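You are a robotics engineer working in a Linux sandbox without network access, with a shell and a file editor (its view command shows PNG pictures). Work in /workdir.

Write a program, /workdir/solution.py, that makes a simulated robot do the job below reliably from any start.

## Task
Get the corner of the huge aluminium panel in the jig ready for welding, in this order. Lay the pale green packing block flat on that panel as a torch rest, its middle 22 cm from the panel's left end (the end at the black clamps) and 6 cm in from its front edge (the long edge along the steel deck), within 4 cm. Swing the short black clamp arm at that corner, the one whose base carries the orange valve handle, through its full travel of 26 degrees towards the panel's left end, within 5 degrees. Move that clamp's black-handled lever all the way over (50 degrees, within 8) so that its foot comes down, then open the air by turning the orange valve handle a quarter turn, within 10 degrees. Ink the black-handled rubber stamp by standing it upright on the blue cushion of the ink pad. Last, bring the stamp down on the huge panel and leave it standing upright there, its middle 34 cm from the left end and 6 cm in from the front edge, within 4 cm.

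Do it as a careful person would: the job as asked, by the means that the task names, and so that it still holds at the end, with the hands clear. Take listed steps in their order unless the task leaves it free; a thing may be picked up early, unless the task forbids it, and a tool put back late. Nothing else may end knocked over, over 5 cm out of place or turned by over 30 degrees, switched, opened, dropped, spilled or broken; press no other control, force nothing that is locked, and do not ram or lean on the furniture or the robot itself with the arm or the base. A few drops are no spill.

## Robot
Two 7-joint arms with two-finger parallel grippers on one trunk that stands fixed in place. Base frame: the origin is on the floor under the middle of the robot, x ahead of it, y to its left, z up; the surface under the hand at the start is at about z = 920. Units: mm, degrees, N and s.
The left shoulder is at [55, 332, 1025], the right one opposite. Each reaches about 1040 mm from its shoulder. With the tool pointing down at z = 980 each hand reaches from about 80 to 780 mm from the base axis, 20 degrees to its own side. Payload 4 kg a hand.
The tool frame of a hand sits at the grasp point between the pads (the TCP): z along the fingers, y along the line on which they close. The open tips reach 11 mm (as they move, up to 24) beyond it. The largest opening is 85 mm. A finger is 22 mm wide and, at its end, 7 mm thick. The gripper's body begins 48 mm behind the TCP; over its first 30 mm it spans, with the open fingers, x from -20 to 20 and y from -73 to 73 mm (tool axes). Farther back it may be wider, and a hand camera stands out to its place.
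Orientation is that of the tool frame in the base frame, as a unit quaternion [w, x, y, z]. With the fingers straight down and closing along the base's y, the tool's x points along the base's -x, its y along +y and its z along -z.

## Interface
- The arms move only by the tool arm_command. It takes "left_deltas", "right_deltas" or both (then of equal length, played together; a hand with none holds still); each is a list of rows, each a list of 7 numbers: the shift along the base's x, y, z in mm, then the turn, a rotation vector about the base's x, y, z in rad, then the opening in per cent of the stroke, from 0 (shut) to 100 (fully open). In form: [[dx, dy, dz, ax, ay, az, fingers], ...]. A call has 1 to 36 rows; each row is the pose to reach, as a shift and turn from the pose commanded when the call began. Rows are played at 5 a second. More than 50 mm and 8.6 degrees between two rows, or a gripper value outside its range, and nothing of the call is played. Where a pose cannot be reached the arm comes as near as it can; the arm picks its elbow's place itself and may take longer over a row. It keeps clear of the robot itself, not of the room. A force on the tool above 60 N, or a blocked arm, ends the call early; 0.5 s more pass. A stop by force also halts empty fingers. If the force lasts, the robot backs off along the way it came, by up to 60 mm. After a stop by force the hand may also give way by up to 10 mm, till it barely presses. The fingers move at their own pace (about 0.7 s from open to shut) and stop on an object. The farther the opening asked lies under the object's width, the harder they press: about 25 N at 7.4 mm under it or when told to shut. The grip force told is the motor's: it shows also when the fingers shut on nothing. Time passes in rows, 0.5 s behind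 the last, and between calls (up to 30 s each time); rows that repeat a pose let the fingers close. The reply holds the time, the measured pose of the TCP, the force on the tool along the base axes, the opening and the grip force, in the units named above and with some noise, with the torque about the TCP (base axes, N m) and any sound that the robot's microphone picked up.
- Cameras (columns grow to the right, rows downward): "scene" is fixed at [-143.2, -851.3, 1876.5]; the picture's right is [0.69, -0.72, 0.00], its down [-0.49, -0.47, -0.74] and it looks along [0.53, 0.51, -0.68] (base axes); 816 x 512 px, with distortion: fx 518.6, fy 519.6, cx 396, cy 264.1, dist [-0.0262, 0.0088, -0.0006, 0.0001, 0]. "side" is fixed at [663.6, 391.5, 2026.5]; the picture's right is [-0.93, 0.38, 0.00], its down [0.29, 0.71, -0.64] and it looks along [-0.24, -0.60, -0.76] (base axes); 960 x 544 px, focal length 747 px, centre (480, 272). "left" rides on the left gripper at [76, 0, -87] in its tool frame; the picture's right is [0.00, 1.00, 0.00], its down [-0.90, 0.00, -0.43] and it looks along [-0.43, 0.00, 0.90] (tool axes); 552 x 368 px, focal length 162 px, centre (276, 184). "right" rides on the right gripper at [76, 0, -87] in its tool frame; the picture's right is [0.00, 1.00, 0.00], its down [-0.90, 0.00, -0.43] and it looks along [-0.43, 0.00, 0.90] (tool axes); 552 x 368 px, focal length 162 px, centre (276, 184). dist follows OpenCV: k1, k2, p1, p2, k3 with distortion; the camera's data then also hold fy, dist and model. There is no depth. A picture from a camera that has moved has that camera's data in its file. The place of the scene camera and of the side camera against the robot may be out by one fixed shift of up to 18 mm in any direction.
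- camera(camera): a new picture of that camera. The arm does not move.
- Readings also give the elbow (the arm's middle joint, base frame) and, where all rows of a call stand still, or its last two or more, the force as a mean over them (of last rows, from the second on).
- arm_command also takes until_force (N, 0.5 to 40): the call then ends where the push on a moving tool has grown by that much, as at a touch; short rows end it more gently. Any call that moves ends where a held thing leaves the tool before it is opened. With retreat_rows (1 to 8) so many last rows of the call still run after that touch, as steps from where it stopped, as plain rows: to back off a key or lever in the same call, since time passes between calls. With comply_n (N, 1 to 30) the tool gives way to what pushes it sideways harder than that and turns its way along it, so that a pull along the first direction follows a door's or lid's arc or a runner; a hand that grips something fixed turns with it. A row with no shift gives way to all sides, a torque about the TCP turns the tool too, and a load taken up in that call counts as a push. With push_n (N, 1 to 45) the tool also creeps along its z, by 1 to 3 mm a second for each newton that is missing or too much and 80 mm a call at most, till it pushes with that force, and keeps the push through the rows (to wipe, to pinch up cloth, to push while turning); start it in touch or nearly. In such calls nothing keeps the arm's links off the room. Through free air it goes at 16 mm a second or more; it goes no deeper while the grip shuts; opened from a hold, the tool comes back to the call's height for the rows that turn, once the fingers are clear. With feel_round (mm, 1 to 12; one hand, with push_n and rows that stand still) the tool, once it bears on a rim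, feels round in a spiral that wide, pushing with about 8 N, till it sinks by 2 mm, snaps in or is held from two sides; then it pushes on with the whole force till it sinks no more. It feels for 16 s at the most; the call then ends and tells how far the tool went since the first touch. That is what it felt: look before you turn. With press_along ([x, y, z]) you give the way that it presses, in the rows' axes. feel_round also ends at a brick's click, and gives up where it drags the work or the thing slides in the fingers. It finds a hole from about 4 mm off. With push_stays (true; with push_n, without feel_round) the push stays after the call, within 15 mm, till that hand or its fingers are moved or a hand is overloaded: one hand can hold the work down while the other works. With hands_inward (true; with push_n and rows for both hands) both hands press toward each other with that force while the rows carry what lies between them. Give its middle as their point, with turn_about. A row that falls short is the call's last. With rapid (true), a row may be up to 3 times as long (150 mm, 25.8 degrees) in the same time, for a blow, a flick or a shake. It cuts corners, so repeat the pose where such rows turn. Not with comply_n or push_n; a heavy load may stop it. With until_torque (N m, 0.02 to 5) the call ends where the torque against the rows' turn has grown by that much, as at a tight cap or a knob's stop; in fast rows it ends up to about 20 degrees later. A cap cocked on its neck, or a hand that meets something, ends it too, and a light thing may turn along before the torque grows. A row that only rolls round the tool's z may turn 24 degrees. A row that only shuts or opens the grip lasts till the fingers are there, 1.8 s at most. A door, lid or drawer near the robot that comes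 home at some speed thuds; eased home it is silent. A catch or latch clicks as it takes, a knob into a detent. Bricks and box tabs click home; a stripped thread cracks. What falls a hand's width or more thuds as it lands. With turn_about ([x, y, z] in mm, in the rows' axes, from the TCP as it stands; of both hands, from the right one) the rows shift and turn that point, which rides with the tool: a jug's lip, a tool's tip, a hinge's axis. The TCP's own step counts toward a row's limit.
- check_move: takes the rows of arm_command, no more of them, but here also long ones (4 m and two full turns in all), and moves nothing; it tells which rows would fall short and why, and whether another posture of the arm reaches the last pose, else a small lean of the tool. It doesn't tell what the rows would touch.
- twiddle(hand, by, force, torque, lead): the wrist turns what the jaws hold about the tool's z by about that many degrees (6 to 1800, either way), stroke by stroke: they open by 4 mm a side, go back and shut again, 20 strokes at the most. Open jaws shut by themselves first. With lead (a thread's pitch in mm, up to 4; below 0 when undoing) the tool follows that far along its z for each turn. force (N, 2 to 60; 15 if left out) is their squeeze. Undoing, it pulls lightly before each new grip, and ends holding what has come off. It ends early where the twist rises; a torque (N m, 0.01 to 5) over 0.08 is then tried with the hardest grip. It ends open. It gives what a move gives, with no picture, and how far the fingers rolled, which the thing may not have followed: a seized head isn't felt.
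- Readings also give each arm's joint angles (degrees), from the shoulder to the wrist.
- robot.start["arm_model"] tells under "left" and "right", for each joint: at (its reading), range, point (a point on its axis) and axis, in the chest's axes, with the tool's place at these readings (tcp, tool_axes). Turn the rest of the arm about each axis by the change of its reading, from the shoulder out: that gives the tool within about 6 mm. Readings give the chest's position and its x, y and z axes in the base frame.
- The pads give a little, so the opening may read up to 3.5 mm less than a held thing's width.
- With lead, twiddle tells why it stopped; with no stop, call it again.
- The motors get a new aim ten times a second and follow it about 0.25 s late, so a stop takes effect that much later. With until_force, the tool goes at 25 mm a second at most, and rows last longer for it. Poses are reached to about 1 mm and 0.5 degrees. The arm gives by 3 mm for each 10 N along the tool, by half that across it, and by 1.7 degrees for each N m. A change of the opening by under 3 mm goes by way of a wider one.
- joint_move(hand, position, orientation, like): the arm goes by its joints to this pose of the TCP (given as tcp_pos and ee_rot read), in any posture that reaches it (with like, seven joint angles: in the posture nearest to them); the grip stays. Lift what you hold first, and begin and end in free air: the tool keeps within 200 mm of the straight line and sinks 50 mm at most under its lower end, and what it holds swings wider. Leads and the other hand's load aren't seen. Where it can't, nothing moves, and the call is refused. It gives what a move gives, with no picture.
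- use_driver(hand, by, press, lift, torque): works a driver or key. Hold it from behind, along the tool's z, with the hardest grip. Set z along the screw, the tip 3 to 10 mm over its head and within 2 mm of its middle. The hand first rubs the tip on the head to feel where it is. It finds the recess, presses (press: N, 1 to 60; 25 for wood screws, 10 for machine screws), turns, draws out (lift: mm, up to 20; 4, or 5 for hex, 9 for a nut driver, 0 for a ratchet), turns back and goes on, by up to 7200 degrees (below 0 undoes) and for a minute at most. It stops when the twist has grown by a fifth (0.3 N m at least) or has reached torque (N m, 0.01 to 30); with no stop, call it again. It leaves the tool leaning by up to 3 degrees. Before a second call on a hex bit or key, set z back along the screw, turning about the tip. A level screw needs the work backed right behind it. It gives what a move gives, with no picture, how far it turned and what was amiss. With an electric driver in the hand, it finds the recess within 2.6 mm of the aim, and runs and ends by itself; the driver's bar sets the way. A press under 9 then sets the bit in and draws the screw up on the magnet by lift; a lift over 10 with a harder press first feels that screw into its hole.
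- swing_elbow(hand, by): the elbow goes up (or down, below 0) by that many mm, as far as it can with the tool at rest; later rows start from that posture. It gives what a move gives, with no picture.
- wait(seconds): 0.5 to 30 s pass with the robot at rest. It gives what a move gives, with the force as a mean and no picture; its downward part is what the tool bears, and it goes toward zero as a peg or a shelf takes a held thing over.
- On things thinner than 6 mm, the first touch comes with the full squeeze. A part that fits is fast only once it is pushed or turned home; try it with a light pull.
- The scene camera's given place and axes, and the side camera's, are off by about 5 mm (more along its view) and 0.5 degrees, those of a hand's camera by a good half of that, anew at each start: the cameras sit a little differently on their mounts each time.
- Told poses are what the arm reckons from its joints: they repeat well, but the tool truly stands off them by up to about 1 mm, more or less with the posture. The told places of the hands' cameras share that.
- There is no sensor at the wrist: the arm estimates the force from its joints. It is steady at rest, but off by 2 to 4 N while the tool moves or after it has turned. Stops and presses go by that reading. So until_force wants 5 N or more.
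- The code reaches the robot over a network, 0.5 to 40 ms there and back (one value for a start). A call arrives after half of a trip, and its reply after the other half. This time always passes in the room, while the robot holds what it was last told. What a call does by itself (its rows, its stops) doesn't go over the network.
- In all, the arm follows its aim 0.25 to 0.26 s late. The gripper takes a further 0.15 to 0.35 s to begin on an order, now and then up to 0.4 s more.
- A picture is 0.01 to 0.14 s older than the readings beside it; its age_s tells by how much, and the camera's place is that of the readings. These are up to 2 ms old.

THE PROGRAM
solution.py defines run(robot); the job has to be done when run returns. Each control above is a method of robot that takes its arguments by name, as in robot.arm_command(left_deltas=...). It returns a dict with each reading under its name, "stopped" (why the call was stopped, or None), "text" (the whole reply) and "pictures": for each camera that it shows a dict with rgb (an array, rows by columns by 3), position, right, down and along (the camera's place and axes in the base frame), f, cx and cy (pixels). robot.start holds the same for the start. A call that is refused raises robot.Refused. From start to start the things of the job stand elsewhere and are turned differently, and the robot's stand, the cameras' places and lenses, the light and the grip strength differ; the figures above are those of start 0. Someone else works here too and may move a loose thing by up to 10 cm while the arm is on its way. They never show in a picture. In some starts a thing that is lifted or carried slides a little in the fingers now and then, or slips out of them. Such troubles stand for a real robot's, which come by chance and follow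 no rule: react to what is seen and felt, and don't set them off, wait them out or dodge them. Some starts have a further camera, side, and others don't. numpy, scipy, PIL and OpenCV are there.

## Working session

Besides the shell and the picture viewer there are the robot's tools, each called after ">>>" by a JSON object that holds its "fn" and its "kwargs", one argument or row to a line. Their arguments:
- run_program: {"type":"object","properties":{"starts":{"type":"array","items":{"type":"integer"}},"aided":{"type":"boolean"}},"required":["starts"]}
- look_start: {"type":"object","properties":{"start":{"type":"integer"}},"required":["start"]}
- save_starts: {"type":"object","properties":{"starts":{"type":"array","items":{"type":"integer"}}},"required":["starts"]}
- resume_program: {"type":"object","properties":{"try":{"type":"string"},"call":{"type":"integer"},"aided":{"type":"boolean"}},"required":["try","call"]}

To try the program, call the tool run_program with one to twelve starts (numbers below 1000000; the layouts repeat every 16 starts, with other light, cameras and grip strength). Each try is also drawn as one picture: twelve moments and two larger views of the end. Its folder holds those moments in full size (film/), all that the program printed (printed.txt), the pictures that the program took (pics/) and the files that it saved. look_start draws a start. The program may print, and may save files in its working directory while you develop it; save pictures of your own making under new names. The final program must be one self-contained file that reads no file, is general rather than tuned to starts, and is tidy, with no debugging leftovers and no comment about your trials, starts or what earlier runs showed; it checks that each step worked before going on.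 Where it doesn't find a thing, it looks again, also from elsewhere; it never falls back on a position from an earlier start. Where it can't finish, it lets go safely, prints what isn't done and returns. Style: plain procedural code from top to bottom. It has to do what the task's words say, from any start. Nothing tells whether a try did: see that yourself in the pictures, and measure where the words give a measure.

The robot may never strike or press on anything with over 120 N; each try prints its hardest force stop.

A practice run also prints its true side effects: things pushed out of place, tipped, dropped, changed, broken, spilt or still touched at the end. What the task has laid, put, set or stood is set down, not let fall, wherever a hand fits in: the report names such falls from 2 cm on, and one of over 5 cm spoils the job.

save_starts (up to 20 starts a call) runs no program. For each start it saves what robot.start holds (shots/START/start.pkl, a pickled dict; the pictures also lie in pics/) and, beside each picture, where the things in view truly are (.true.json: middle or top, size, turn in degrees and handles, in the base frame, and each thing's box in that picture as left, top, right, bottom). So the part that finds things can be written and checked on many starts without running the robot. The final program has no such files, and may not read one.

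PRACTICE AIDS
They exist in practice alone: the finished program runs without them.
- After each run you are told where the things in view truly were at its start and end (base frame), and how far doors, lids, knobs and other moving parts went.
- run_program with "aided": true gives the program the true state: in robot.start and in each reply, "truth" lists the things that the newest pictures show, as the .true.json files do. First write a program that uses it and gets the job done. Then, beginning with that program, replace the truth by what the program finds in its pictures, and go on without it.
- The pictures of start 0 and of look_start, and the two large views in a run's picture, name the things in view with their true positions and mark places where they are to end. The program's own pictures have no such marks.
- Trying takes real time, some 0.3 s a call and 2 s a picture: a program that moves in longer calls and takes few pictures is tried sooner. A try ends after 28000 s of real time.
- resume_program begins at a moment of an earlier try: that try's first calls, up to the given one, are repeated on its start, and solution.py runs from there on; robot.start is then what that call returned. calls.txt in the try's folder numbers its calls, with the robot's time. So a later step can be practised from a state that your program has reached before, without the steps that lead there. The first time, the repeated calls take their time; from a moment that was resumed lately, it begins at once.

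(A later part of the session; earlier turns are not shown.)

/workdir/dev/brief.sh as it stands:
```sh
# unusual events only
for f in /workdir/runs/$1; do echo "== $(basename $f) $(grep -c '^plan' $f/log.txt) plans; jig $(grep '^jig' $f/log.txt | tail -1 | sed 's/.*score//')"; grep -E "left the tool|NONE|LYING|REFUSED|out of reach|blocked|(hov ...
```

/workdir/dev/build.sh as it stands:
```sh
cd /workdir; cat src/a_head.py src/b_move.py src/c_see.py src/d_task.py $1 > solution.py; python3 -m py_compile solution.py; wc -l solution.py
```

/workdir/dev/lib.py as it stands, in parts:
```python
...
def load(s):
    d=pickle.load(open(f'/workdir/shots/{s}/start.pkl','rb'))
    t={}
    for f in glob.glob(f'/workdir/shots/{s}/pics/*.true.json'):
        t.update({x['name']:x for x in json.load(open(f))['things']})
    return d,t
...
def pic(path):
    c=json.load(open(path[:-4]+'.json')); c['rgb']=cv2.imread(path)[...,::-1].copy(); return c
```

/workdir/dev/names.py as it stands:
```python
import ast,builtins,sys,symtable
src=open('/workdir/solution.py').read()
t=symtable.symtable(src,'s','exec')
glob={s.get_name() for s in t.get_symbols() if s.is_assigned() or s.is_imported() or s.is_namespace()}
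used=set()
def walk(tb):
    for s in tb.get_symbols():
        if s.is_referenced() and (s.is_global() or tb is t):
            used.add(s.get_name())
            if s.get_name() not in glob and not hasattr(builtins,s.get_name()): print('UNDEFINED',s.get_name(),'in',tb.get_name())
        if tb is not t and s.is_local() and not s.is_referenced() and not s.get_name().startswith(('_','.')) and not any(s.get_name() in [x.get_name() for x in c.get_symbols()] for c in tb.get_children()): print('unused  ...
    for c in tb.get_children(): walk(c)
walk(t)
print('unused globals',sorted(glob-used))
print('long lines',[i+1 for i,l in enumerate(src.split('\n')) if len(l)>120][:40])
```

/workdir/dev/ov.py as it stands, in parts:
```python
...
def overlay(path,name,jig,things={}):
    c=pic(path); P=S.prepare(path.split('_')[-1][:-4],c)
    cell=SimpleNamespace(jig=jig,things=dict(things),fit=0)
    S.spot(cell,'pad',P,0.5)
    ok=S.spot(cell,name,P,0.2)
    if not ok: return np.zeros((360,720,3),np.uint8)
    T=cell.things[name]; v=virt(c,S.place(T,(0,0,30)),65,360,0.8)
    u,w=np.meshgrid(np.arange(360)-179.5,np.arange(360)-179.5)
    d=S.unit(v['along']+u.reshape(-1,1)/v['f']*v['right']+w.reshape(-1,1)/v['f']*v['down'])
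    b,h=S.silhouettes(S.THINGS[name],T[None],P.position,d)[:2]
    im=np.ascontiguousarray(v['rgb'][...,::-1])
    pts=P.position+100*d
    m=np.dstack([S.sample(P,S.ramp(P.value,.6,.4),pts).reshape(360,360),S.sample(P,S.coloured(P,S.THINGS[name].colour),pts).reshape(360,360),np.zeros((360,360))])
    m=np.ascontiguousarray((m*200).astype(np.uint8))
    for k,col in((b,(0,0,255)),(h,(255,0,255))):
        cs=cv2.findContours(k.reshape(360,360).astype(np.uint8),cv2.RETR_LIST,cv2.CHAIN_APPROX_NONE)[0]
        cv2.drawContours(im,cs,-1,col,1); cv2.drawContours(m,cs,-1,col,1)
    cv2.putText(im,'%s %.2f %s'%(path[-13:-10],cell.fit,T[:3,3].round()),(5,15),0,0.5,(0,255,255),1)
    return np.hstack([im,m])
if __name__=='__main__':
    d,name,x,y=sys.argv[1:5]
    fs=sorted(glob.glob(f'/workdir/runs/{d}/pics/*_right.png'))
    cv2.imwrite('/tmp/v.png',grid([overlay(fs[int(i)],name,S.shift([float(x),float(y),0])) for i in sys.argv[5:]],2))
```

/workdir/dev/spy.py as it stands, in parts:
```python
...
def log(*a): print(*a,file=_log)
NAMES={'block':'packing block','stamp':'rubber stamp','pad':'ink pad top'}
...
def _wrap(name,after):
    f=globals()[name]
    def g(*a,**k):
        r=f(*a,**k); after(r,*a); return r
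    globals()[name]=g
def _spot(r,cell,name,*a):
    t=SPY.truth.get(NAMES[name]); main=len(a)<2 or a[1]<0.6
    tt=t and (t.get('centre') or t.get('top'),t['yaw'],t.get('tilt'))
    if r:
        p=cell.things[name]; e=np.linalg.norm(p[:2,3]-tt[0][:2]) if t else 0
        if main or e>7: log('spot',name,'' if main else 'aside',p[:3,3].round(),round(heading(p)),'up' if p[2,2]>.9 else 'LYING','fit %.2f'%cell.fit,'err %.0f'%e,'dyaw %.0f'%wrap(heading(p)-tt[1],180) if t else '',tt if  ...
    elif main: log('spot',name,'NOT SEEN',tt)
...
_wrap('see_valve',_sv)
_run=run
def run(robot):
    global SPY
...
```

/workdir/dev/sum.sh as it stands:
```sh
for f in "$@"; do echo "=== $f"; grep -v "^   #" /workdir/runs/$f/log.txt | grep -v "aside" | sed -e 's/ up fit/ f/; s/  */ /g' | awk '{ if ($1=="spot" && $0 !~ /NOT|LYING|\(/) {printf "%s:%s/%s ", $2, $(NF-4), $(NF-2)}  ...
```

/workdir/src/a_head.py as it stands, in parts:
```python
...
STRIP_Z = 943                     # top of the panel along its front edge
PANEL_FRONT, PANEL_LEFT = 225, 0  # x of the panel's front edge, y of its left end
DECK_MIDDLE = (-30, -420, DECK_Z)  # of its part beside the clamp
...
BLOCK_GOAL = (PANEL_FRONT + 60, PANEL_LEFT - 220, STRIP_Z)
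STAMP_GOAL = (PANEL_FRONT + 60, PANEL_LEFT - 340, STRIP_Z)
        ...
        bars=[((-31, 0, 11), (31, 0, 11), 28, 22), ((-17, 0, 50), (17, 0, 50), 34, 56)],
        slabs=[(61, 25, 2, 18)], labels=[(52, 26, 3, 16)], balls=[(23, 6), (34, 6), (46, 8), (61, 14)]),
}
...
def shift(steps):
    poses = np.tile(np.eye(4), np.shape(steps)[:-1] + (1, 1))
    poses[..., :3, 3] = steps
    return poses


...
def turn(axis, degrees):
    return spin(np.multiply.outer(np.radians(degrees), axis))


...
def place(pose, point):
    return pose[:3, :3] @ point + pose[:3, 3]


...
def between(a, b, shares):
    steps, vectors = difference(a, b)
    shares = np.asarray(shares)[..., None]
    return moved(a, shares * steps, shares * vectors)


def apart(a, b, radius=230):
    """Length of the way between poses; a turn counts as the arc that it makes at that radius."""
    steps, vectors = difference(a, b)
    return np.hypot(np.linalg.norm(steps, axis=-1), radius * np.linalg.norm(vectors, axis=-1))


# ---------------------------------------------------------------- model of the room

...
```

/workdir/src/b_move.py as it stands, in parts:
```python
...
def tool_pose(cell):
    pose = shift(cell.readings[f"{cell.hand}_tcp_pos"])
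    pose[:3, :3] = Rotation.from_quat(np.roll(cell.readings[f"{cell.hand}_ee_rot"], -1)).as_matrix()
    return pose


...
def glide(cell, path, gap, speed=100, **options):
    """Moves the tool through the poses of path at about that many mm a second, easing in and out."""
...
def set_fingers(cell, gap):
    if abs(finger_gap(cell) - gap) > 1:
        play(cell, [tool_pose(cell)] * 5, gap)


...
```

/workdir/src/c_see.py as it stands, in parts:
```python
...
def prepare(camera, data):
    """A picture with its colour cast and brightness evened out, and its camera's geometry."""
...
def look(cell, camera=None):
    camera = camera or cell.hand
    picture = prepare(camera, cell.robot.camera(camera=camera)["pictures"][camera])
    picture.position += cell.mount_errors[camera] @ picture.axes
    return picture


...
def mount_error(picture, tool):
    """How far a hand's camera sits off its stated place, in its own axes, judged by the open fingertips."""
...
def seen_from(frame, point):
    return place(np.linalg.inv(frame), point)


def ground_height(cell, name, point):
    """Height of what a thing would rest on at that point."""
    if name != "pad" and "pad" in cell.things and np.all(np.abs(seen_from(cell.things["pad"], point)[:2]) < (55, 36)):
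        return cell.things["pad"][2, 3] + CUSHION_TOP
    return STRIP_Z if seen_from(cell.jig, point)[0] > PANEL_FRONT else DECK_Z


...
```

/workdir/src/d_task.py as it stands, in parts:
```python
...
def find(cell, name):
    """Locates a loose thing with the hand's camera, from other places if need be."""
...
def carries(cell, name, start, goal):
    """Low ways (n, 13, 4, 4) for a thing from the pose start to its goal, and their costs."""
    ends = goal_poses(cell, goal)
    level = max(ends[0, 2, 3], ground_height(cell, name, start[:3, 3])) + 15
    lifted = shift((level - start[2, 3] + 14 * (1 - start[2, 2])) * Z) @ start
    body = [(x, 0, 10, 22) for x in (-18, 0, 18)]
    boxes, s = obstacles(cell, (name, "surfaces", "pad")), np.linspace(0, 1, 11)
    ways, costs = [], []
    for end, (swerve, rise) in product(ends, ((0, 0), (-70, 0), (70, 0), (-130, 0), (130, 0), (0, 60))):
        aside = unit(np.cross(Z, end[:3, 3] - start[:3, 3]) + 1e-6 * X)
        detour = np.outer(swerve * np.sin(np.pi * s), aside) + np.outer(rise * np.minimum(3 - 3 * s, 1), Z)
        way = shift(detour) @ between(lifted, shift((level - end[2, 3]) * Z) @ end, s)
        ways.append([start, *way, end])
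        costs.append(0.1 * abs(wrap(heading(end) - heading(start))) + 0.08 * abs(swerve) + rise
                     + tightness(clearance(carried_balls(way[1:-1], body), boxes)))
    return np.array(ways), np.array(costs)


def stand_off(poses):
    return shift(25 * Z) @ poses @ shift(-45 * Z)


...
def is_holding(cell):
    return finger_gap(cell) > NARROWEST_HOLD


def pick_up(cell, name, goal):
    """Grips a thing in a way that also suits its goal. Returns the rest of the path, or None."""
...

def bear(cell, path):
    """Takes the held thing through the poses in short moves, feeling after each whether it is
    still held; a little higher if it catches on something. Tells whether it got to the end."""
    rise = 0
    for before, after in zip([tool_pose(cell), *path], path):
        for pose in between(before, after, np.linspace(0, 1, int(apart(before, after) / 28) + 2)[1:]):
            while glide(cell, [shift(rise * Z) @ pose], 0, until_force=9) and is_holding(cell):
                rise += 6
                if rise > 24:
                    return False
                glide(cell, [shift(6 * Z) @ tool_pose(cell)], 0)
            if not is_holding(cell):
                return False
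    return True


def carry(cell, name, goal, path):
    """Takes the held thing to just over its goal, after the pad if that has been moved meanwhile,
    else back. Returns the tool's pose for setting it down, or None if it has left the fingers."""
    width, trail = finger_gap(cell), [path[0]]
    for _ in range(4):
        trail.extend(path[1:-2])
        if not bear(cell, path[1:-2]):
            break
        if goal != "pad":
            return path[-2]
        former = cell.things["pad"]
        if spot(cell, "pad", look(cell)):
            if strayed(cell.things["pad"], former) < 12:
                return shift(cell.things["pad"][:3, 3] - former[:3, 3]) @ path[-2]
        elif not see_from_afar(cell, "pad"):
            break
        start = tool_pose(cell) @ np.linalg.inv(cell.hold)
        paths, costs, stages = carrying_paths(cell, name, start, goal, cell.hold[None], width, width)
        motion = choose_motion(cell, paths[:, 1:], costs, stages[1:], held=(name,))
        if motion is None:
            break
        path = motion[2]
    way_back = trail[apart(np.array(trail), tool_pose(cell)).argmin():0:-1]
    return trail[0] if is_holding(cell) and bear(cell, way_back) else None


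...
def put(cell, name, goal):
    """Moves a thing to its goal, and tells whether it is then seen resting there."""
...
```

>>> {"fn": "run_program", "kwargs": {
  "starts": [12,13,14,15,0],
  "aided": true
}}

```text
start 12: the program ran to its end; ended at 358 s after 208 calls; force stops 0; side effects: none; picture: runs/012_start12/film.png
truly, at the start (base frame, mm): packing block middle [184.0, -591.0, 928.0], turned 76.0 degrees; large aluminium panel middle [1600.0, -1700.0, 895.0], turned -90.0 degrees; front short clamp arm middle [414.0, -240.0, 1123.0], turned to -26.0 degrees (shut 0.0, open -26.0); front short clamp lever middle [528.0, -343.0, 1215.0], turned to 0.0 degrees (shut 0.0, open 50.0); orange air valve lever middle [265.0, -153.0, 1111.0], turned to 0.0 degrees (shut 0.0, open 90.0); rubber stamp middle [352.0, -544.0, 957.0], turned -168.0 degrees; ink pad top [224.0, -742.0, 934.0], turned -168.0 degrees; front long clamp arm middle [348.0, 249.0, 1099.0], turned to 0.0 degrees (shut 0.0, open -55.0); ink pad middle [231.0, -777.0, 928.0], turned -168.0 degrees; front long clamp foot middle [348.0, 683.0, 1005.0], slid to 0.0 (shut 0.0, open 44.0); aluminium test panel middle [190.0, -1060.0, 931.0], turned -87.0 degrees
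truly, at the end (base frame, mm): packing block middle [626.0, -420.0, 951.0], turned 90.0 degrees; large aluminium panel middle [1600.0, -1700.0, 895.0], turned -90.0 degrees; front short clamp arm middle [424.0, -203.0, 1123.0], turned to -0.0 degrees (shut 0.0, open -26.0); front short clamp lever middle [599.0, -247.0, 1170.0], turned to 50.0 degrees (shut 0.0, open 50.0); orange air valve lever middle [237.0, -181.0, 1111.0], turned to 90.0 degrees (shut 0.0, open 90.0); rubber stamp middle [623.0, -541.0, 980.0], turned -123.0 degrees; ink pad top [224.0, -742.0, 934.0], turned -168.0 degrees; front long clamp arm middle [348.0, 249.0, 1099.0], turned to 0.0 degrees (shut 0.0, open -55.0); front short clamp foot middle [621.0, -212.0, 964.0], slid to 42.6 (shut 0.0, open 44.0); front long clamp foot middle [348.0, 683.0, 1005.0], slid to 0.0 (shut 0.0, open 44.0)
truly, parts that move: front short clamp arm turns from 0 (shut) to -26 (open) degrees: -26 at the start, -26 to 0 on the way, -0 at the end; front short clamp lever turns from 0 (shut) to 50 (open) degrees: 0 at the start, 0 to 50 on the way, 50 at the end; orange air valve lever turns from 0 (shut) to 90 (open) degrees: 0 at the start, 0 to 90 on the way, 90 at the end; front long clamp arm turns from 0 (shut) to -55 (open) degrees: 0 at the start, 0 to 0 on the way, 0 at the end; front long clamp foot slides from 0 (shut) to 44 (open) mm: 0 at the start, 0 to 0 on the way, 0 at the end; front short clamp foot slides from 0 (shut) to 44 (open) mm: 0 at the start, 0 to 42.6 on the way, 42.6 at the end
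Done: find the jig
Done: lay the packing block on the panel
Done: swing the short clamp arm
Done: move the clamp's lever over
Done: open the air valve
Done: ink the stamp
Done: stand the stamp on the panel
Done: confirm that block and stamp are in place

start 13: the program ran to its end; ended at 378 s after 226 calls; force stops 0; side effects: none; picture: runs/012_start13/film.png
truly, at the start (base frame, mm): packing block middle [239.0, -601.0, 928.0], turned -115.0 degrees; large aluminium panel middle [1600.0, -1700.0, 895.0], turned -90.0 degrees; front short clamp arm middle [414.0, -240.0, 1123.0], turned to -26.0 degrees (shut 0.0, open -26.0); front short clamp lever middle [528.0, -343.0, 1215.0], turned to 0.0 degrees (shut 0.0, open 50.0); orange air valve lever middle [265.0, -153.0, 1111.0], turned to 0.0 degrees (shut 0.0, open 90.0); rubber stamp middle [338.0, -551.0, 957.0], turned 48.0 degrees; ink pad top [247.0, -733.0, 934.0], turned 124.0 degrees; front long clamp arm middle [348.0, 249.0, 1099.0], turned to 0.0 degrees (shut 0.0, open -55.0); ink pad middle [217.0, -753.0, 928.0], turned 124.0 degrees; front long clamp lever middle [384.0, 588.0, 1233.0], turned to 0.0 degrees (shut 0.0, open 70.0); aluminium test panel middle [190.0, -1060.0, 931.0], turned -87.0 degrees
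truly, at the end (base frame, mm): packing block middle [623.0, -419.0, 951.0], turned -90.0 degrees; large aluminium panel middle [1600.0, -1700.0, 895.0], turned -90.0 degrees; front short clamp arm middle [424.0, -203.0, 1123.0], turned to -0.0 degrees (shut 0.0, open -26.0); front short clamp lever middle [599.0, -247.0, 1170.0], turned to 50.0 degrees (shut 0.0, open 50.0); orange air valve lever middle [237.0, -181.0, 1111.0], turned to 90.0 degrees (shut 0.0, open 90.0); rubber stamp middle [626.0, -541.0, 980.0], turned -150.0 degrees; ink pad top [247.0, -733.0, 934.0], turned 124.0 degrees; front long clamp arm middle [348.0, 249.0, 1099.0], turned to 0.0 degrees (shut 0.0, open -55.0); front long clamp lever middle [384.0, 588.0, 1233.0], turned to 0.0 degrees (shut 0.0, open 70.0); front short clamp foot middle [621.0, -212.0, 964.0], slid to 42.6 (shut 0.0, open 44.0); ink pad middle [217.0, -753.0, 928.0], turned 124.0 degrees
truly, parts that move: front short clamp arm turns from 0 (shut) to -26 (open) degrees: -26 at the start, -26 to 0 on the way, -0 at the end; front short clamp lever turns from 0 (shut) to 50 (open) degrees: 0 at the start, 0 to 50 on the way, 50 at the end; orange air valve lever turns from 0 (shut) to 90 (open) degrees: 0 at the start, 0 to 90 on the way, 90 at the end; front long clamp arm turns from 0 (shut) to -55 (open) degrees: 0 at the start, 0 to 0 on the way, 0 at the end; front long clamp lever turns from 0 (shut) to 70 (open) degrees: 0 at the start, 0 to 0 on the way, 0 at the end; front short clamp foot slides from 0 (shut) to 44 (open) mm: 0 at the start, 0 to 42.6 on the way, 42.6 at the end; front long clamp foot slides from 0 (shut) to 44 (open) mm: 0 at the start, 0 to 0 on the way, 0 at the end
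Done: find the jig
Done: lay the packing block on the panel
Done: swing the short clamp arm
Done: move the clamp's lever over
Done: open the air valve
Done: ink the stamp
Done: stand the stamp on the panel
Done: confirm that block and stamp are in place

start 14: the program ran to its end; ended at 344 s after 198 calls; force stops 0; side effects: none; picture: runs/012_start14/film.png
truly, at the start (base frame, mm): packing block middle [290.0, -738.0, 928.0], turned 144.0 degrees; large aluminium panel middle [1700.0, -1700.0, 895.0], turned -90.0 degrees; front short clamp arm middle [514.0, -240.0, 1123.0], turned to -26.0 degrees (shut 0.0, open -26.0); front short clamp lever middle [628.0, -343.0, 1215.0], turned to 0.0 degrees (shut 0.0, open 50.0); orange air valve lever middle [365.0, -153.0, 1111.0], turned to 0.0 degrees (shut 0.0, open 90.0); rubber stamp middle [486.0, -587.0, 957.0], turned -27.0 degrees; ink pad top [457.0, -717.0, 934.0], turned -133.0 degrees; front long clamp arm middle [448.0, 249.0, 1099.0], turned to 0.0 degrees (shut 0.0, open -55.0); front long clamp lever middle [484.0, 588.0, 1233.0], turned to 0.0 degrees (shut 0.0, open 70.0); ink pad middle [483.0, -742.0, 928.0], turned -133.0 degrees; front long clamp foot middle [448.0, 683.0, 1005.0], slid to 0.0 (shut 0.0, open 44.0); wire brush middle [59.0, -1006.0, 940.0], turned -90.0 degrees
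truly, at the end (base frame, mm): packing block middle [723.0, -419.0, 951.0], turned -119.0 degrees; large aluminium panel middle [1700.0, -1700.0, 895.0], turned -90.0 degrees; front short clamp arm middle [524.0, -203.0, 1123.0], turned to -0.0 degrees (shut 0.0, open -26.0); front short clamp lever middle [699.0, -247.0, 1170.0], turned to 50.0 degrees (shut 0.0, open 50.0); orange air valve lever middle [337.0, -181.0, 1111.0], turned to 90.0 degrees (shut 0.0, open 90.0); rubber stamp middle [724.0, -541.0, 980.0], turned -147.0 degrees; ink pad top [457.0, -717.0, 934.0], turned -133.0 degrees; front long clamp arm middle [448.0, 249.0, 1099.0], turned to 0.0 degrees (shut 0.0, open -55.0); front long clamp lever middle [484.0, 588.0, 1233.0], turned to 0.0 degrees (shut 0.0, open 70.0); front long clamp foot middle [448.0, 683.0, 1005.0], slid to 0.0 (shut 0.0, open 44.0); ink pad middle [483.0, -742.0, 928.0], turned -133.0 degrees; front short clamp foot middle [721.0, -212.0, 964.0], slid to 42.6 (shut 0.0, open 44.0)
truly, parts that move: front short clamp arm turns from 0 (shut) to -26 (open) degrees: -26 at the start, -26 to 0 on the way, -0 at the end; front short clamp lever turns from 0 (shut) to 50 (open) degrees: 0 at the start, 0 to 50 on the way, 50 at the end; orange air valve lever turns from 0 (shut) to 90 (open) degrees: 0 at the start, 0 to 90 on the way, 90 at the end; front long clamp arm turns from 0 (shut) to -55 (open) degrees: 0 at the start, 0 to 0 on the way, 0 at the end; front long clamp lever turns from 0 (shut) to 70 (open) degrees: 0 at the start, 0 to 0 on the way, 0 at the end; front long clamp foot slides from 0 (shut) to 44 (open) mm: 0 at the start, 0 to 0 on the way, 0 at the end; front short clamp foot slides from 0 (shut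) to 44 (open) mm: 0 at the start, 0 to 42.6 on the way, 42.6 at the end
Done: find the jig
Done: lay the packing block on the panel
Done: swing the short clamp arm
Done: move the clamp's lever over
Done: open the air valve
Done: ink the stamp
Done: stand the stamp on the panel
Done: confirm that block and stamp are in place

start 15: the program ran to its end; ended at 324 s after 181 calls; force stops 0; side effects: none; picture: runs/012_start15/film.png
truly, at the start (base frame, mm): packing block middle [225.0, -549.0, 928.0], turned -129.0 degrees; large aluminium panel middle [1600.0, -1700.0, 895.0], turned -90.0 degrees; front short clamp arm middle [414.0, -240.0, 1123.0], turned to -26.0 degrees (shut 0.0, open -26.0); front short clamp lever middle [528.0, -343.0, 1215.0], turned to 0.0 degrees (shut 0.0, open 50.0); orange air valve lever middle [265.0, -153.0, 1111.0], turned to 0.0 degrees (shut 0.0, open 90.0); rubber stamp middle [377.0, -551.0, 957.0], turned 125.0 degrees; ink pad top [208.0, -716.0, 934.0], turned 116.0 degrees; front long clamp arm middle [348.0, 249.0, 1099.0], turned to 0.0 degrees (shut 0.0, open -55.0); ink pad middle [175.0, -732.0, 928.0], turned 116.0 degrees; front long clamp lever middle [384.0, 588.0, 1233.0], turned to 0.0 degrees (shut 0.0, open 70.0); front long clamp foot middle [348.0, 683.0, 1005.0], slid to 0.0 (shut 0.0, open 44.0); wire brush middle [-41.0, -971.0, 940.0], turned -90.0 degrees; aluminium test panel middle [190.0, -1060.0, 931.0], turned -87.0 degrees
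truly, at the end (base frame, mm): packing block middle [624.0, -420.0, 951.0], turned -121.0 degrees; large aluminium panel middle [1600.0, -1700.0, 895.0], turned -90.0 degrees; front short clamp arm middle [424.0, -203.0, 1123.0], turned to -0.0 degrees (shut 0.0, open -26.0); front short clamp lever middle [599.0, -247.0, 1170.0], turned to 50.0 degrees (shut 0.0, open 50.0); orange air valve lever middle [237.0, -181.0, 1111.0], turned to 90.0 degrees (shut 0.0, open 90.0); rubber stamp middle [623.0, -541.0, 980.0], turned 149.0 degrees; ink pad top [208.0, -716.0, 934.0], turned 116.0 degrees; front long clamp arm middle [348.0, 249.0, 1099.0], turned to 0.0 degrees (shut 0.0, open -55.0); front long clamp lever middle [384.0, 588.0, 1233.0], turned to 0.0 degrees (shut 0.0, open 70.0); front short clamp foot middle [621.0, -212.0, 964.0], slid to 42.6 (shut 0.0, open 44.0); front long clamp foot middle [348.0, 683.0, 1005.0], slid to 0.0 (shut 0.0, open 44.0)
truly, parts that move: front short clamp arm turns from 0 (shut) to -26 (open) degrees: -26 at the start, -26 to 0 on the way, -0 at the end; front short clamp lever turns from 0 (shut) to 50 (open) degrees: 0 at the start, 0 to 50 on the way, 50 at the end; orange air valve lever turns from 0 (shut) to 90 (open) degrees: 0 at the start, 0 to 90 on the way, 90 at the end; front long clamp arm turns from 0 (shut) to -55 (open) degrees: 0 at the start, 0 to 0 on the way, 0 at the end; front long clamp lever turns from 0 (shut) to 70 (open) degrees: 0 at the start, 0 to 0 on the way, 0 at the end; front long clamp foot slides from 0 (shut) to 44 (open) mm: 0 at the start, 0 to 0 on the way, 0 at the end; front short clamp foot slides from 0 (shut) to 44 (open) mm: 0 at the start, 0 to 42.6 on the way, 42.6 at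 the end
Done: find the jig
Done: lay the packing block on the panel
Done: swing the short clamp arm
Done: move the clamp's lever over
Done: open the air valve
Done: ink the stamp
Done: stand the stamp on the panel
Done: confirm that block and stamp are in place

start 0: the program ran to its end; ended at 346 s after 188 calls; force stops 0; side effects: none; picture: runs/012_start0/film.png
truly, at the start (base frame, mm): packing block middle [313.0, -569.0, 928.0], turned -161.0 degrees; large aluminium panel middle [1700.0, -1700.0, 895.0], turned -90.0 degrees; front short clamp arm middle [514.0, -240.0, 1123.0], turned to -26.0 degrees (shut 0.0, open -26.0); front short clamp lever middle [628.0, -343.0, 1215.0], turned to 0.0 degrees (shut 0.0, open 50.0); orange air valve lever middle [365.0, -153.0, 1111.0], turned to 0.0 degrees (shut 0.0, open 90.0); rubber stamp middle [470.0, -544.0, 957.0], turned 176.0 degrees; ink pad top [445.0, -776.0, 934.0], turned -31.0 degrees; front long clamp arm middle [448.0, 249.0, 1099.0], turned to 0.0 degrees (shut 0.0, open -55.0); front short clamp foot middle [687.0, -335.0, 1007.0], slid to 0.0 (shut 0.0, open 44.0); front long clamp foot middle [448.0, 683.0, 1005.0], slid to 0.0 (shut 0.0, open 44.0)
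truly, at the end (base frame, mm): packing block middle [728.0, -418.0, 951.0], turned -120.0 degrees; large aluminium panel middle [1700.0, -1700.0, 895.0], turned -90.0 degrees; front short clamp arm middle [524.0, -203.0, 1123.0], turned to -0.0 degrees (shut 0.0, open -26.0); front short clamp lever middle [699.0, -248.0, 1170.0], turned to 50.0 degrees (shut 0.0, open 50.0); orange air valve lever middle [337.0, -181.0, 1111.0], turned to 90.0 degrees (shut 0.0, open 90.0); rubber stamp middle [722.0, -540.0, 980.0], turned 151.0 degrees; ink pad top [445.0, -776.0, 934.0], turned -31.0 degrees; front long clamp arm middle [448.0, 249.0, 1099.0], turned to 0.0 degrees (shut 0.0, open -55.0); front long clamp foot middle [448.0, 683.0, 1005.0], slid to 0.0 (shut 0.0, open 44.0); front short clamp foot middle [721.0, -212.0, 964.0], slid to 42.6 (shut 0.0, open 44.0); ink pad middle [464.0, -745.0, 928.0], turned -31.0 degrees
truly, parts that move: front short clamp arm turns from 0 (shut) to -26 (open) degrees: -26 at the start, -26 to 0 on the way, -0 at the end; front short clamp lever turns from 0 (shut) to 50 (open) degrees: 0 at the start, 0 to 50 on the way, 50 at the end; orange air valve lever turns from 0 (shut) to 90 (open) degrees: 0 at the start, 0 to 90 on the way, 90 at the end; front long clamp arm turns from 0 (shut) to -55 (open) degrees: 0 at the start, 0 to 0 on the way, 0 at the end; front short clamp foot slides from 0 (shut) to 44 (open) mm: 0 at the start, 0 to 42.6 on the way, 42.6 at the end; front long clamp foot slides from 0 (shut) to 44 (open) mm: 0 at the start, 0 to 0 on the way, 0 at the end
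Done: find the jig
Done: lay the packing block on the panel
Done: swing the short clamp arm
Done: move the clamp's lever over
Done: open the air valve
Done: ink the stamp
Done: stand the stamp on the panel
Done: confirm that block and stamp are in place
```

```bash
cd /workdir; sh dev/brief.sh '012_*'; for s in 12 13 14; do echo == $s; grep -E "arm_c [0-9]+ 9 t.*gap ([0-9]|1[0-9]|2[0-6])\." -B2 -A7 runs/012_start$s/log.txt | sed 's/ q \[[^]]*\]//' | cut -c1-150; done; sh dev/sum.sh 012_start13 | head -20
```

```text
== 012_start0 10 plans; jig  47.0 err [3. 1.]
== 012_start12 11 plans; jig  46.8 err [3. 0.]
   # 29 arm_c 3 9 t 47.3 p [446.5, -629.0, 984.1] F [1.9, -0.4, -0.4] gap 0.0  stopped in row 3 (right hand): the held thing left the tool; the commanded pose is now the measured one
   # 200 arm_c 11 9 t 346.7 p [622.3, -541.7, 1016.5] F [0.3, 0.9, 0.5] gap 27.4  stopped in row 7 (right hand): the force on the tool changed by as much as was asked; the commanded pose now
== 012_start13 13 plans; jig  65.0 err [-1.  -0.5]
spot stamp  [ 466. -631.  932.] -44 LYING fit 0.70 err 48 dyaw -1 ([427.0, -658.0, 934.0], 137.0, 89)
spot stamp aside [ 452. -631.  932.] -43 LYING fit 0.61 err 37 dyaw -0 ([427.0, -658.0, 934.0], 137.0, 89)
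spot stamp aside [ 452. -630.  932.] -42 LYING fit 0.77 err 38 dyaw 1 ([427.0, -658.0, 934.0], 137.0, 89)
spot stamp aside [ 453. -631.  932.] -45 LYING fit 0.78 err 38 dyaw -2 ([427.0, -658.0, 934.0], 137.0, 89)
spot stamp aside [ 454. -631.  932.] -45 LYING fit 0.80 err 38 dyaw -2 ([427.0, -658.0, 934.0], 137.0, 89)
spot stamp aside [ 454. -630.  932.] -44 LYING fit 0.79 err 39 dyaw -1 ([427.0, -658.0, 934.0], 137.0, 89)
== 012_start14 9 plans; jig  49.9 err [-1.5  1. ]
== 012_start15 11 plans; jig  45.3 err [0.5 0. ]
== 12
   # 27 arm_c 3 9 t 44.2 p [404.6, -639.7, 984.8] F [1.1, 0.3, -0.5] gap 31.1 
   # 28 arm_c 3 9 t 45.7 p [428.0, -634.0, 985.2] F [-0.6, -0.7, -0.5] gap 31.1 
   # 29 arm_c 3 9 t 47.3 p [446.5, -629.0, 984.1] F [1.9, -0.4, -0.4] gap 0.0  stopped in row 3 (right hand): the held thing left the tool; the comman
   # 30 arm_c 5 t 49.4 p [446.7, -629.5, 984.7] F [1.2, -0.8, -1.0] gap 44.4 
   # 31 arm_c 7 t 51.4 p [443.6, -651.6, 1048.5] F [0.4, 0.6, -0.5] gap 44.4 
   # 32 camera right
rests_at block -> False
plan (1872, 15) lean 30 (0, 25, 25, 32)
   # 33 arm_c 3 t 54.0 p [439.7, -654.8, 1010.8] F [0.7, -0.9, 1.2] gap 44.4 cpu 1.5
   # 34 arm_c 5 t 55.9 p [439.8, -654.8, 1010.8] F [1.7, -1.1, 0.9] gap 66.2 
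== 13
   # 172 arm_c 3 9 t 302.6 p [436.5, -634.7, 1024.1] F [-0.8, 0.6, -1.0] gap 27.4 
   # 173 arm_c 3 9 t 304.0 p [454.8, -624.6, 1023.6] F [1.2, -0.2, 0.2] gap 27.4 
   # 174 arm_c 3 9 t 305.4 p [473.8, -614.9, 1024.3] F [0.1, 0.9, -0.2] gap 0.0 
   # 175 arm_c 5 t 307.5 p [473.7, -614.9, 1024.1] F [0.0, 0.4, -0.6] gap 44.0 
   # 176 arm_c 7 t 309.4 p [474.2, -615.0, 1094.2] F [0.3, 1.1, -2.4] gap 44.0 
   # 177 camera right
   # 178 camera scene
spot stamp  [ 466. -631.  932.] -44 LYING fit 0.70 err 48 dyaw -1 ([427.0, -658.0, 934.0], 137.0, 89)
plan (168, 1) lean 15 (1, 0, 6, 12)
   # 179 arm_c 10 t 313.2 p [319.9, -630.3, 1182.0] F [2.6, -0.4, 0.1] gap 44.0 cpu 1.0
== 14
=== 012_start13
jig [ 350. -195.] 0.30 score 1.8 err [11. 5.]
plan (168, 1) lean 15 (1, 0, 6, 15)
hover -> True
jig [ 338. -200.5] 0.25 score 65.0 err [-1. -0.5]
rests_at block -> False
plan (1872, 15) lean 30 (0, 39, 39, 47)
rests_at block -> True
put block -> True
plan (312, 11) lean 85 (1, 0, 3, 11)
stroke -> 25.979899497487438
still_there arm -> True
work arm -> True
plan (408, 11) lean 71 (1, 7, 7, 17)
stroke -> 50.12562814070352
still_there lever -> True
work lever -> True
plan (42, 11) lean 10 (4, 20, 26, 57)
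see_valve True 0.0 jig [ 338.5 -200.6] [339.0, -200.0]
stroke -> 90.72361809045226
```

```bash
cd /workdir && cat > dev/slides.py <<'E'
import re,sys,glob
for d in sorted(glob.glob('/workdir/runs/'+sys.argv[1])):
    out=[];prev=None;t0=None
    for l in open(d+'/log.txt'):
        m=re.match(r'\s+# (\d+) arm_c (\d+) (\d*) ?t ([\d.]+) p \[(.*?)\] F .*? gap ([\d.]+)',l)
        if not m: continue
        n,rows,uf,t,p,g=m.groups(); t=float(t); g=float(g); p=[round(float(x)) for x in p.split(',')]
        if uf=='9' and t0 is None and prev and prev[2]=='' and 20<prev[1]<75 and prev[3]=='5': t0=prev[0]; out.append('\n  lift#%s gap%.0f'%(n,prev[1]))
        if t0 is not None:
            if abs(g-prev[1])>0.8: out.append('[+%.0fs gap %.1f at %s]'%(t-t0,g,p))
            if uf=='6': out.append('down +%.0fs z %d'%(t-t0,p[2]))
            if uf=='6' or g<24: t0=None
        prev=(t,g,uf,rows)
    print(d.split('/')[-1],*out)
E
python3 dev/slides.py '012_*'; grep -A60 "# 176 " runs/012_start13/log.txt | grep -v "arm_c 3 9\|arm_c 2 9" | sed 's/ q \[[^]]*\]//' | cut -c1-150; ls runs/012_start13/pics/*.png | tail -14 | xargs -n1 basename | tr '\n' ' '
```

```text
012_start0 
  lift#20 gap37 down +40s z 970 
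  lift#128 gap27 down +20s z 1000 
  lift#159 gap27 down +30s z 1009
012_start12 
  lift#16 gap38 [+10s gap 31.1 at [280, -623, 985]] [+20s gap 0.0 at [446, -629, 984]] 
  lift#43 gap38 down +28s z 970 
  lift#147 gap27 down +21s z 1001 
  lift#177 gap27 down +33s z 1017
012_start13 
  lift#16 gap38 down +40s z 970 
  lift#122 gap27 down +24s z 1000 
  lift#162 gap27 [+18s gap 0.0 at [474, -615, 1024]] 
  lift#194 gap27 down +30s z 1016
012_start14 
  lift#21 gap38 down +46s z 970 
  lift#129 gap27 down +28s z 1001 
  lift#169 gap27 down +28s z 1009
012_start15 
  lift#16 gap38 down +34s z 970 
  lift#121 gap27 down +20s z 1000 
  lift#151 gap27 down +33s z 1010
   # 176 arm_c 7 t 309.4 p [474.2, -615.0, 1094.2] F [0.3, 1.1, -2.4] gap 44.0 
   # 177 camera right
   # 178 camera scene
spot stamp  [ 466. -631.  932.] -44 LYING fit 0.70 err 48 dyaw -1 ([427.0, -658.0, 934.0], 137.0, 89)
plan (168, 1) lean 15 (1, 0, 6, 12)
   # 179 arm_c 10 t 313.2 p [319.9, -630.3, 1182.0] F [2.6, -0.4, 0.1] gap 44.0 cpu 1.0
hover -> True
   # 180 camera right
plan (168, 1) lean 0 (0, 0, 0, 4)
   # 181 arm_c 6 t 316.2 p [234.2, -619.0, 1198.8] F [2.9, 0.2, 0.3] gap 44.0 cpu 1.2
hover -> True
   # 182 camera right
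spot stamp aside [ 452. -631.  932.] -43 LYING fit 0.61 err 37 dyaw -0 ([427.0, -658.0, 934.0], 137.0, 89)
rests_at stamp -> False
plan (864, 15) lean 50 (2, 32, 37, 53)
   # 183 arm_c 13 t 321.0 p [337.7, -688.7, 1035.8] F [1.9, 0.7, 0.2] gap 44.0 cpu 1.7
   # 184 arm_c 11 t 323.7 p [379.2, -708.7, 996.5] F [2.1, -0.8, 1.1] gap 44.0 
   # 185 arm_c 5 t 325.6 p [379.2, -708.8, 996.6] F [1.7, -0.1, 0.9] gap 55.1 
   # 186 camera right
spot stamp aside [ 452. -630.  932.] -42 LYING fit 0.77 err 38 dyaw 1 ([427.0, -658.0, 934.0], 137.0, 89)
   # 187 arm_c 3 10 t 327.9 p [388.5, -697.6, 974.1] F [-0.9, 0.1, -0.1] gap 55.1 
   # 188 camera right
spot stamp aside [ 453. -631.  932.] -45 LYING fit 0.78 err 38 dyaw -2 ([427.0, -658.0, 934.0], 137.0, 89)
   # 189 arm_c 2 10 t 329.9 p [396.5, -690.7, 958.6] F [-0.5, 0.8, 1.4] gap 55.1 
   # 190 camera right
spot stamp aside [ 454. -631.  932.] -45 LYING fit 0.80 err 38 dyaw -2 ([427.0, -658.0, 934.0], 137.0, 89)
   # 191 arm_c 2 10 t 331.8 p [402.9, -682.6, 942.7] F [0.4, -1.8, 1.5] gap 55.1 
   # 192 camera right
spot stamp aside [ 454. -630.  932.] -44 LYING fit 0.79 err 39 dyaw -1 ([427.0, -658.0, 934.0], 137.0, 89)
   # 193 arm_c 5 t 334.4 p [402.6, -682.7, 943.8] F [-1.3, 0.7, 3.9] gap 27.4 
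   # 216 arm_c 2 t 361.7 p [619.4, -529.1, 1030.4] F [-1.2, -0.1, -1.3] gap 27.4 
   # 217 arm_c 11 6 t 363.9 p [619.7, -529.0, 1016.4] F [0.7, 1.0, 3.2] gap 27.4  stopped in row 8 (right hand): the force on the tool changed by as m
   # 218 arm_c 5 t 365.8 p [619.7, -529.1, 1016.5] F [0.2, -0.1, 2.2] gap 44.0 
   # 219 arm_c 7 t 367.7 p [605.1, -503.8, 1076.4] F [0.2, 0.4, -0.2] gap 44.0 
   # 220 camera right
rests_at stamp -> True
put stamp -> True
plan (168, 1) lean 15 (1, 0, 6, 18)
   # 221 arm_c 9 t 371.0 p [567.8, -479.5, 1105.9] F [0.2, -2.5, -1.9] gap 44.0 
190_right.png 192_right.png 194_right.png 212_right.png 213_scene.png 215_right.png 217_right.png 221_right.png 224_right.png 226_right.png 228_right.png 258_right.png 262_right.png 263_right.png 
```

```bash
cd /workdir && sed -i 's/a\[1\]<0.6$/a[1]<0.65/' dev/spy.py && python3 - <<'E'
p='dev/ov.py'; s=open(p).read()
s=s.replace("c=pic(path); P=","c=pic(path); c['position']=np.array(c['position'])+ERR@np.array([c['right'],c['down'],c['along']]); P=")
s=s.replace("P.position,d)[:2]","P.position,d)[1:]")
s=s.replace("""    d,name,x,y=sys.argv[1:5]
    fs=sorted(glob.glob(f'/workdir/runs/{d}/pics/*_right.png'))""","""    d,name,x,y=sys.argv[1:5]
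    fs={int(f[-13:-10]):f for f in glob.glob(f'/workdir/runs/{d}/pics/*_right.png')}
    import re
    m=re.search(r'mount \\[(.*?)\\]',open(f'/workdir/runs/{d}/log.txt').read())
    if m: ERR=np.array(m.group(1).split(),float)
    else:
        st,_=load(int(d.split('start')[1])); ERR=S.mount_error(S.prepare('right',st['pictures']['right']),S.tool_pose(SimpleNamespace(readings=st,hand='right')))""")
open(p,'w').write(s)
p='dev/spy.py'; s=open(p).read()
s=s.replace("_run=run\n","_wrap('mount_error',lambda r,*a: log('mount',r.round(1)))\n_run=run\n")
open(p,'w').write(s)
E
sh dev/build.sh; python3 dev/ov.py 012_start13 stamp 339 -200 212 215 217 221 228 258
```

```text
1067 solution.py
```

View /tmp/v.png

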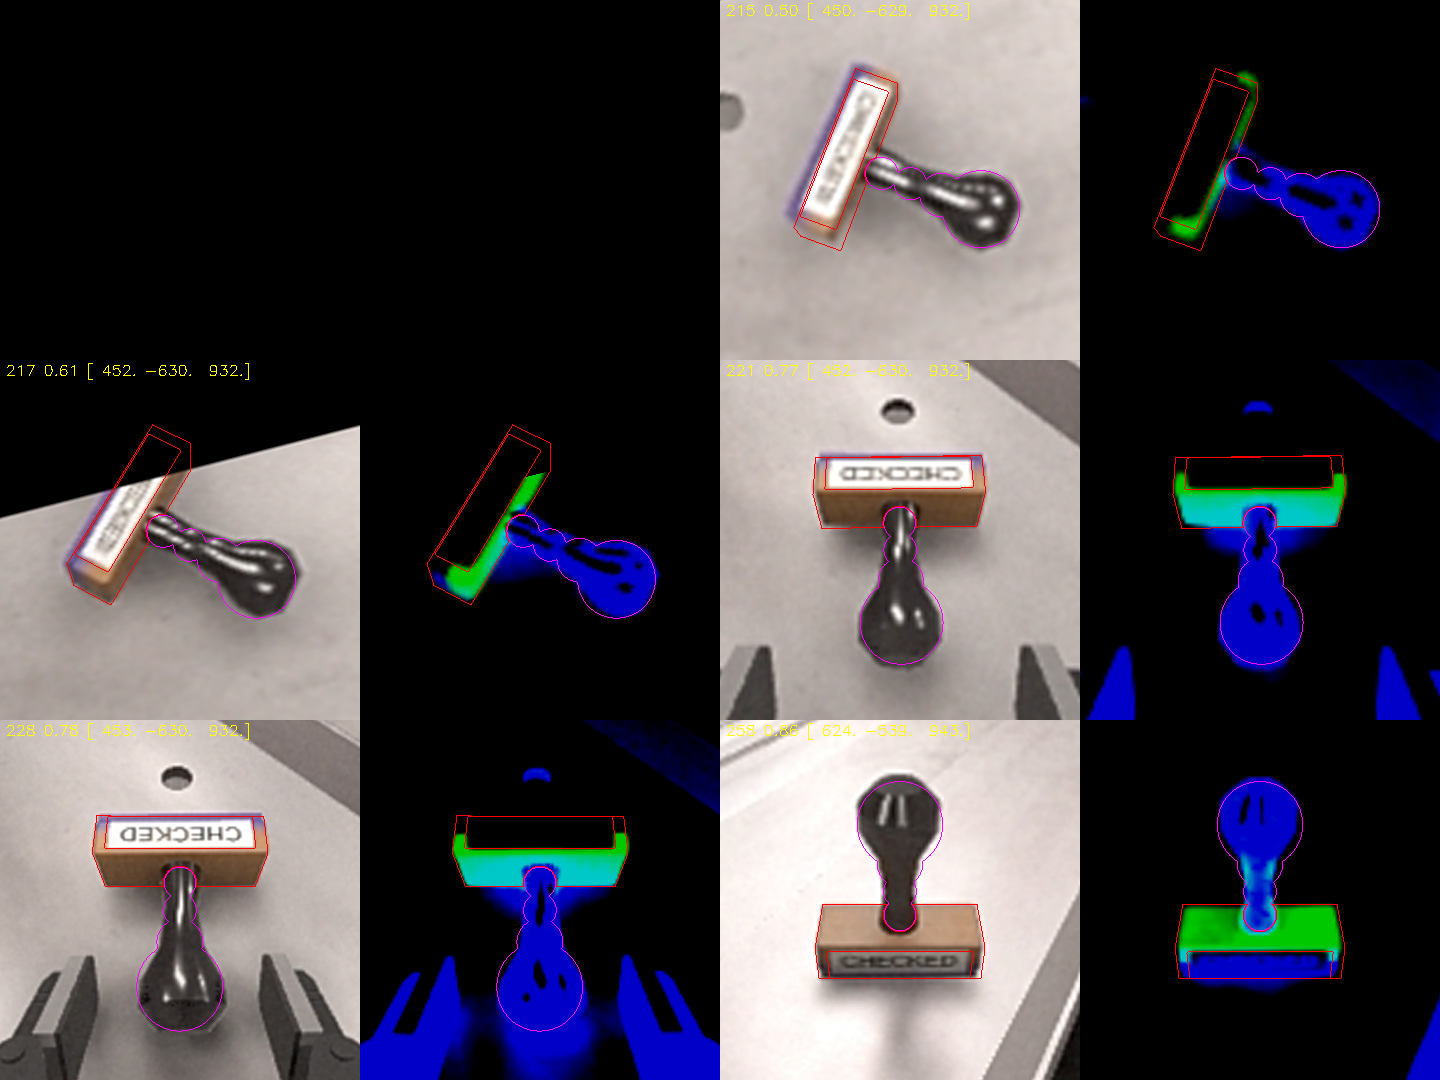

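```bash
cd /workdir && python3 - <<'E'
p='src/d_task.py'; s=open(p).read()
i=s.index("def bear(cell"); j=s.index("def carry(cell")
s=s[:i]+'''def bear(cell, path):
    """Takes the held thing through the poses, and tells whether it is still held at their end.
    Near the pad, which a slipping thing would drag along, the grip is checked every few mm."""
    poses = subdivided([tool_pose(cell), *path], 22)
    stops = np.nonzero(apart(poses, cell.things["pad"], 0) < 160)[0] + 1 if "pad" in cell.things else []
    return all(not glide(cell, piece, 0, 70) and is_holding(cell) for piece in np.split(poses, stops) if len(piece))


'''+s[j:]
s=s.replace("""    level = max(ends[0, 2, 3], ground_height(cell, name, start[:3, 3])) + 15
    lifted = shift((level - start""","""    lifted = shift((CARRY_Z - start""").replace("shift((level - end[2, 3])","shift((CARRY_Z - end[2, 3])")
open(p,'w').write(s)
p='src/a_head.py'; s=open(p).read()
s=s.replace("PANEL_FRONT, PANEL_LEFT =","CARRY_Z = STRIP_Z + 15            # underside of a thing that is carried\nPANEL_FRONT, PANEL_LEFT =")
s=s.replace("labels=[(52, 26, 3, 16)]","labels=[(56, 26, 1, 17)]")
s=s.replace('''# ---------------------------------------------------------------- model of the room''','''def subdivided(path, longest):
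    """The poses of a path after its first, with more between them where a leg is too long."""
    return np.concatenate([between(a, b, np.linspace(0, 1, int(apart(a, b, 60) / longest) + 2)[1:])
                           for a, b in zip(path, path[1:])])


# ---------------------------------------------------------------- model of the room''')
open(p,'w').write(s)
E
cat > dev/drop.py <<'E'

def drop_at(cell,name,xy,yaw):
    global goal_poses,set_down
    g0,s0=goal_poses,set_down
    goal_poses=lambda cell,goal: cell.jig@shift((*xy,STRIP_Z))@turn(Z,(yaw,yaw+180))
    for _ in range(4):
        if not find(cell,name): break
        path=pick_up(cell,name,(0,0,0))
        if path is not None and bear(cell,path[1:-2]):
            set_fingers(cell,50); glide(cell,[stand_off(tool_pose(cell))],50); break
    goal_poses=g0; look(cell,'scene'); look(cell)
    t=SPY.truth[NAMES[name]]; print('dropped',name,xy,yaw,'->',seen_from(cell.jig,t['centre']).round(),t['yaw'],t['tilt'],t['foot_top_z'],'call',SPY.n); log('DROPPED')
def _test(cell,part):
    lay=int(SPY.start['truth'] and [x for x in SPY.start['truth'] if x['name']=='packing block'][0]['centre'][0])
    for name,xy,yaw in TESTS[lay]:
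        if xy[0]=='pad': xy=seen_from(cell.jig,place(cell.things['pad'],(*xy[1:],0)))[:2].round()
        drop_at(cell,name,xy,yaw)
        ok=put(cell,name,BLOCK_GOAL if name=='block' else STAMP_GOAL); print('  recovered',ok)
    return False
work=_test
TESTS={226:[('block',(205,-330),90),('stamp',(205,-430),0),('stamp',(205,-430),90)],
       305:[('block',(222,-330),90),('block',(190,-330),60),('stamp',(225,-430),90),('stamp',(185,-430),45)]}
E
sh dev/build.sh; python3 dev/names.py | grep -v "unused local"; sh dev/build.sh "dev/spy.py dev/drop.py"
```

```text
1065 solution.py
unused globals ['run']
long lines [580, 597]
1144 solution.py
```

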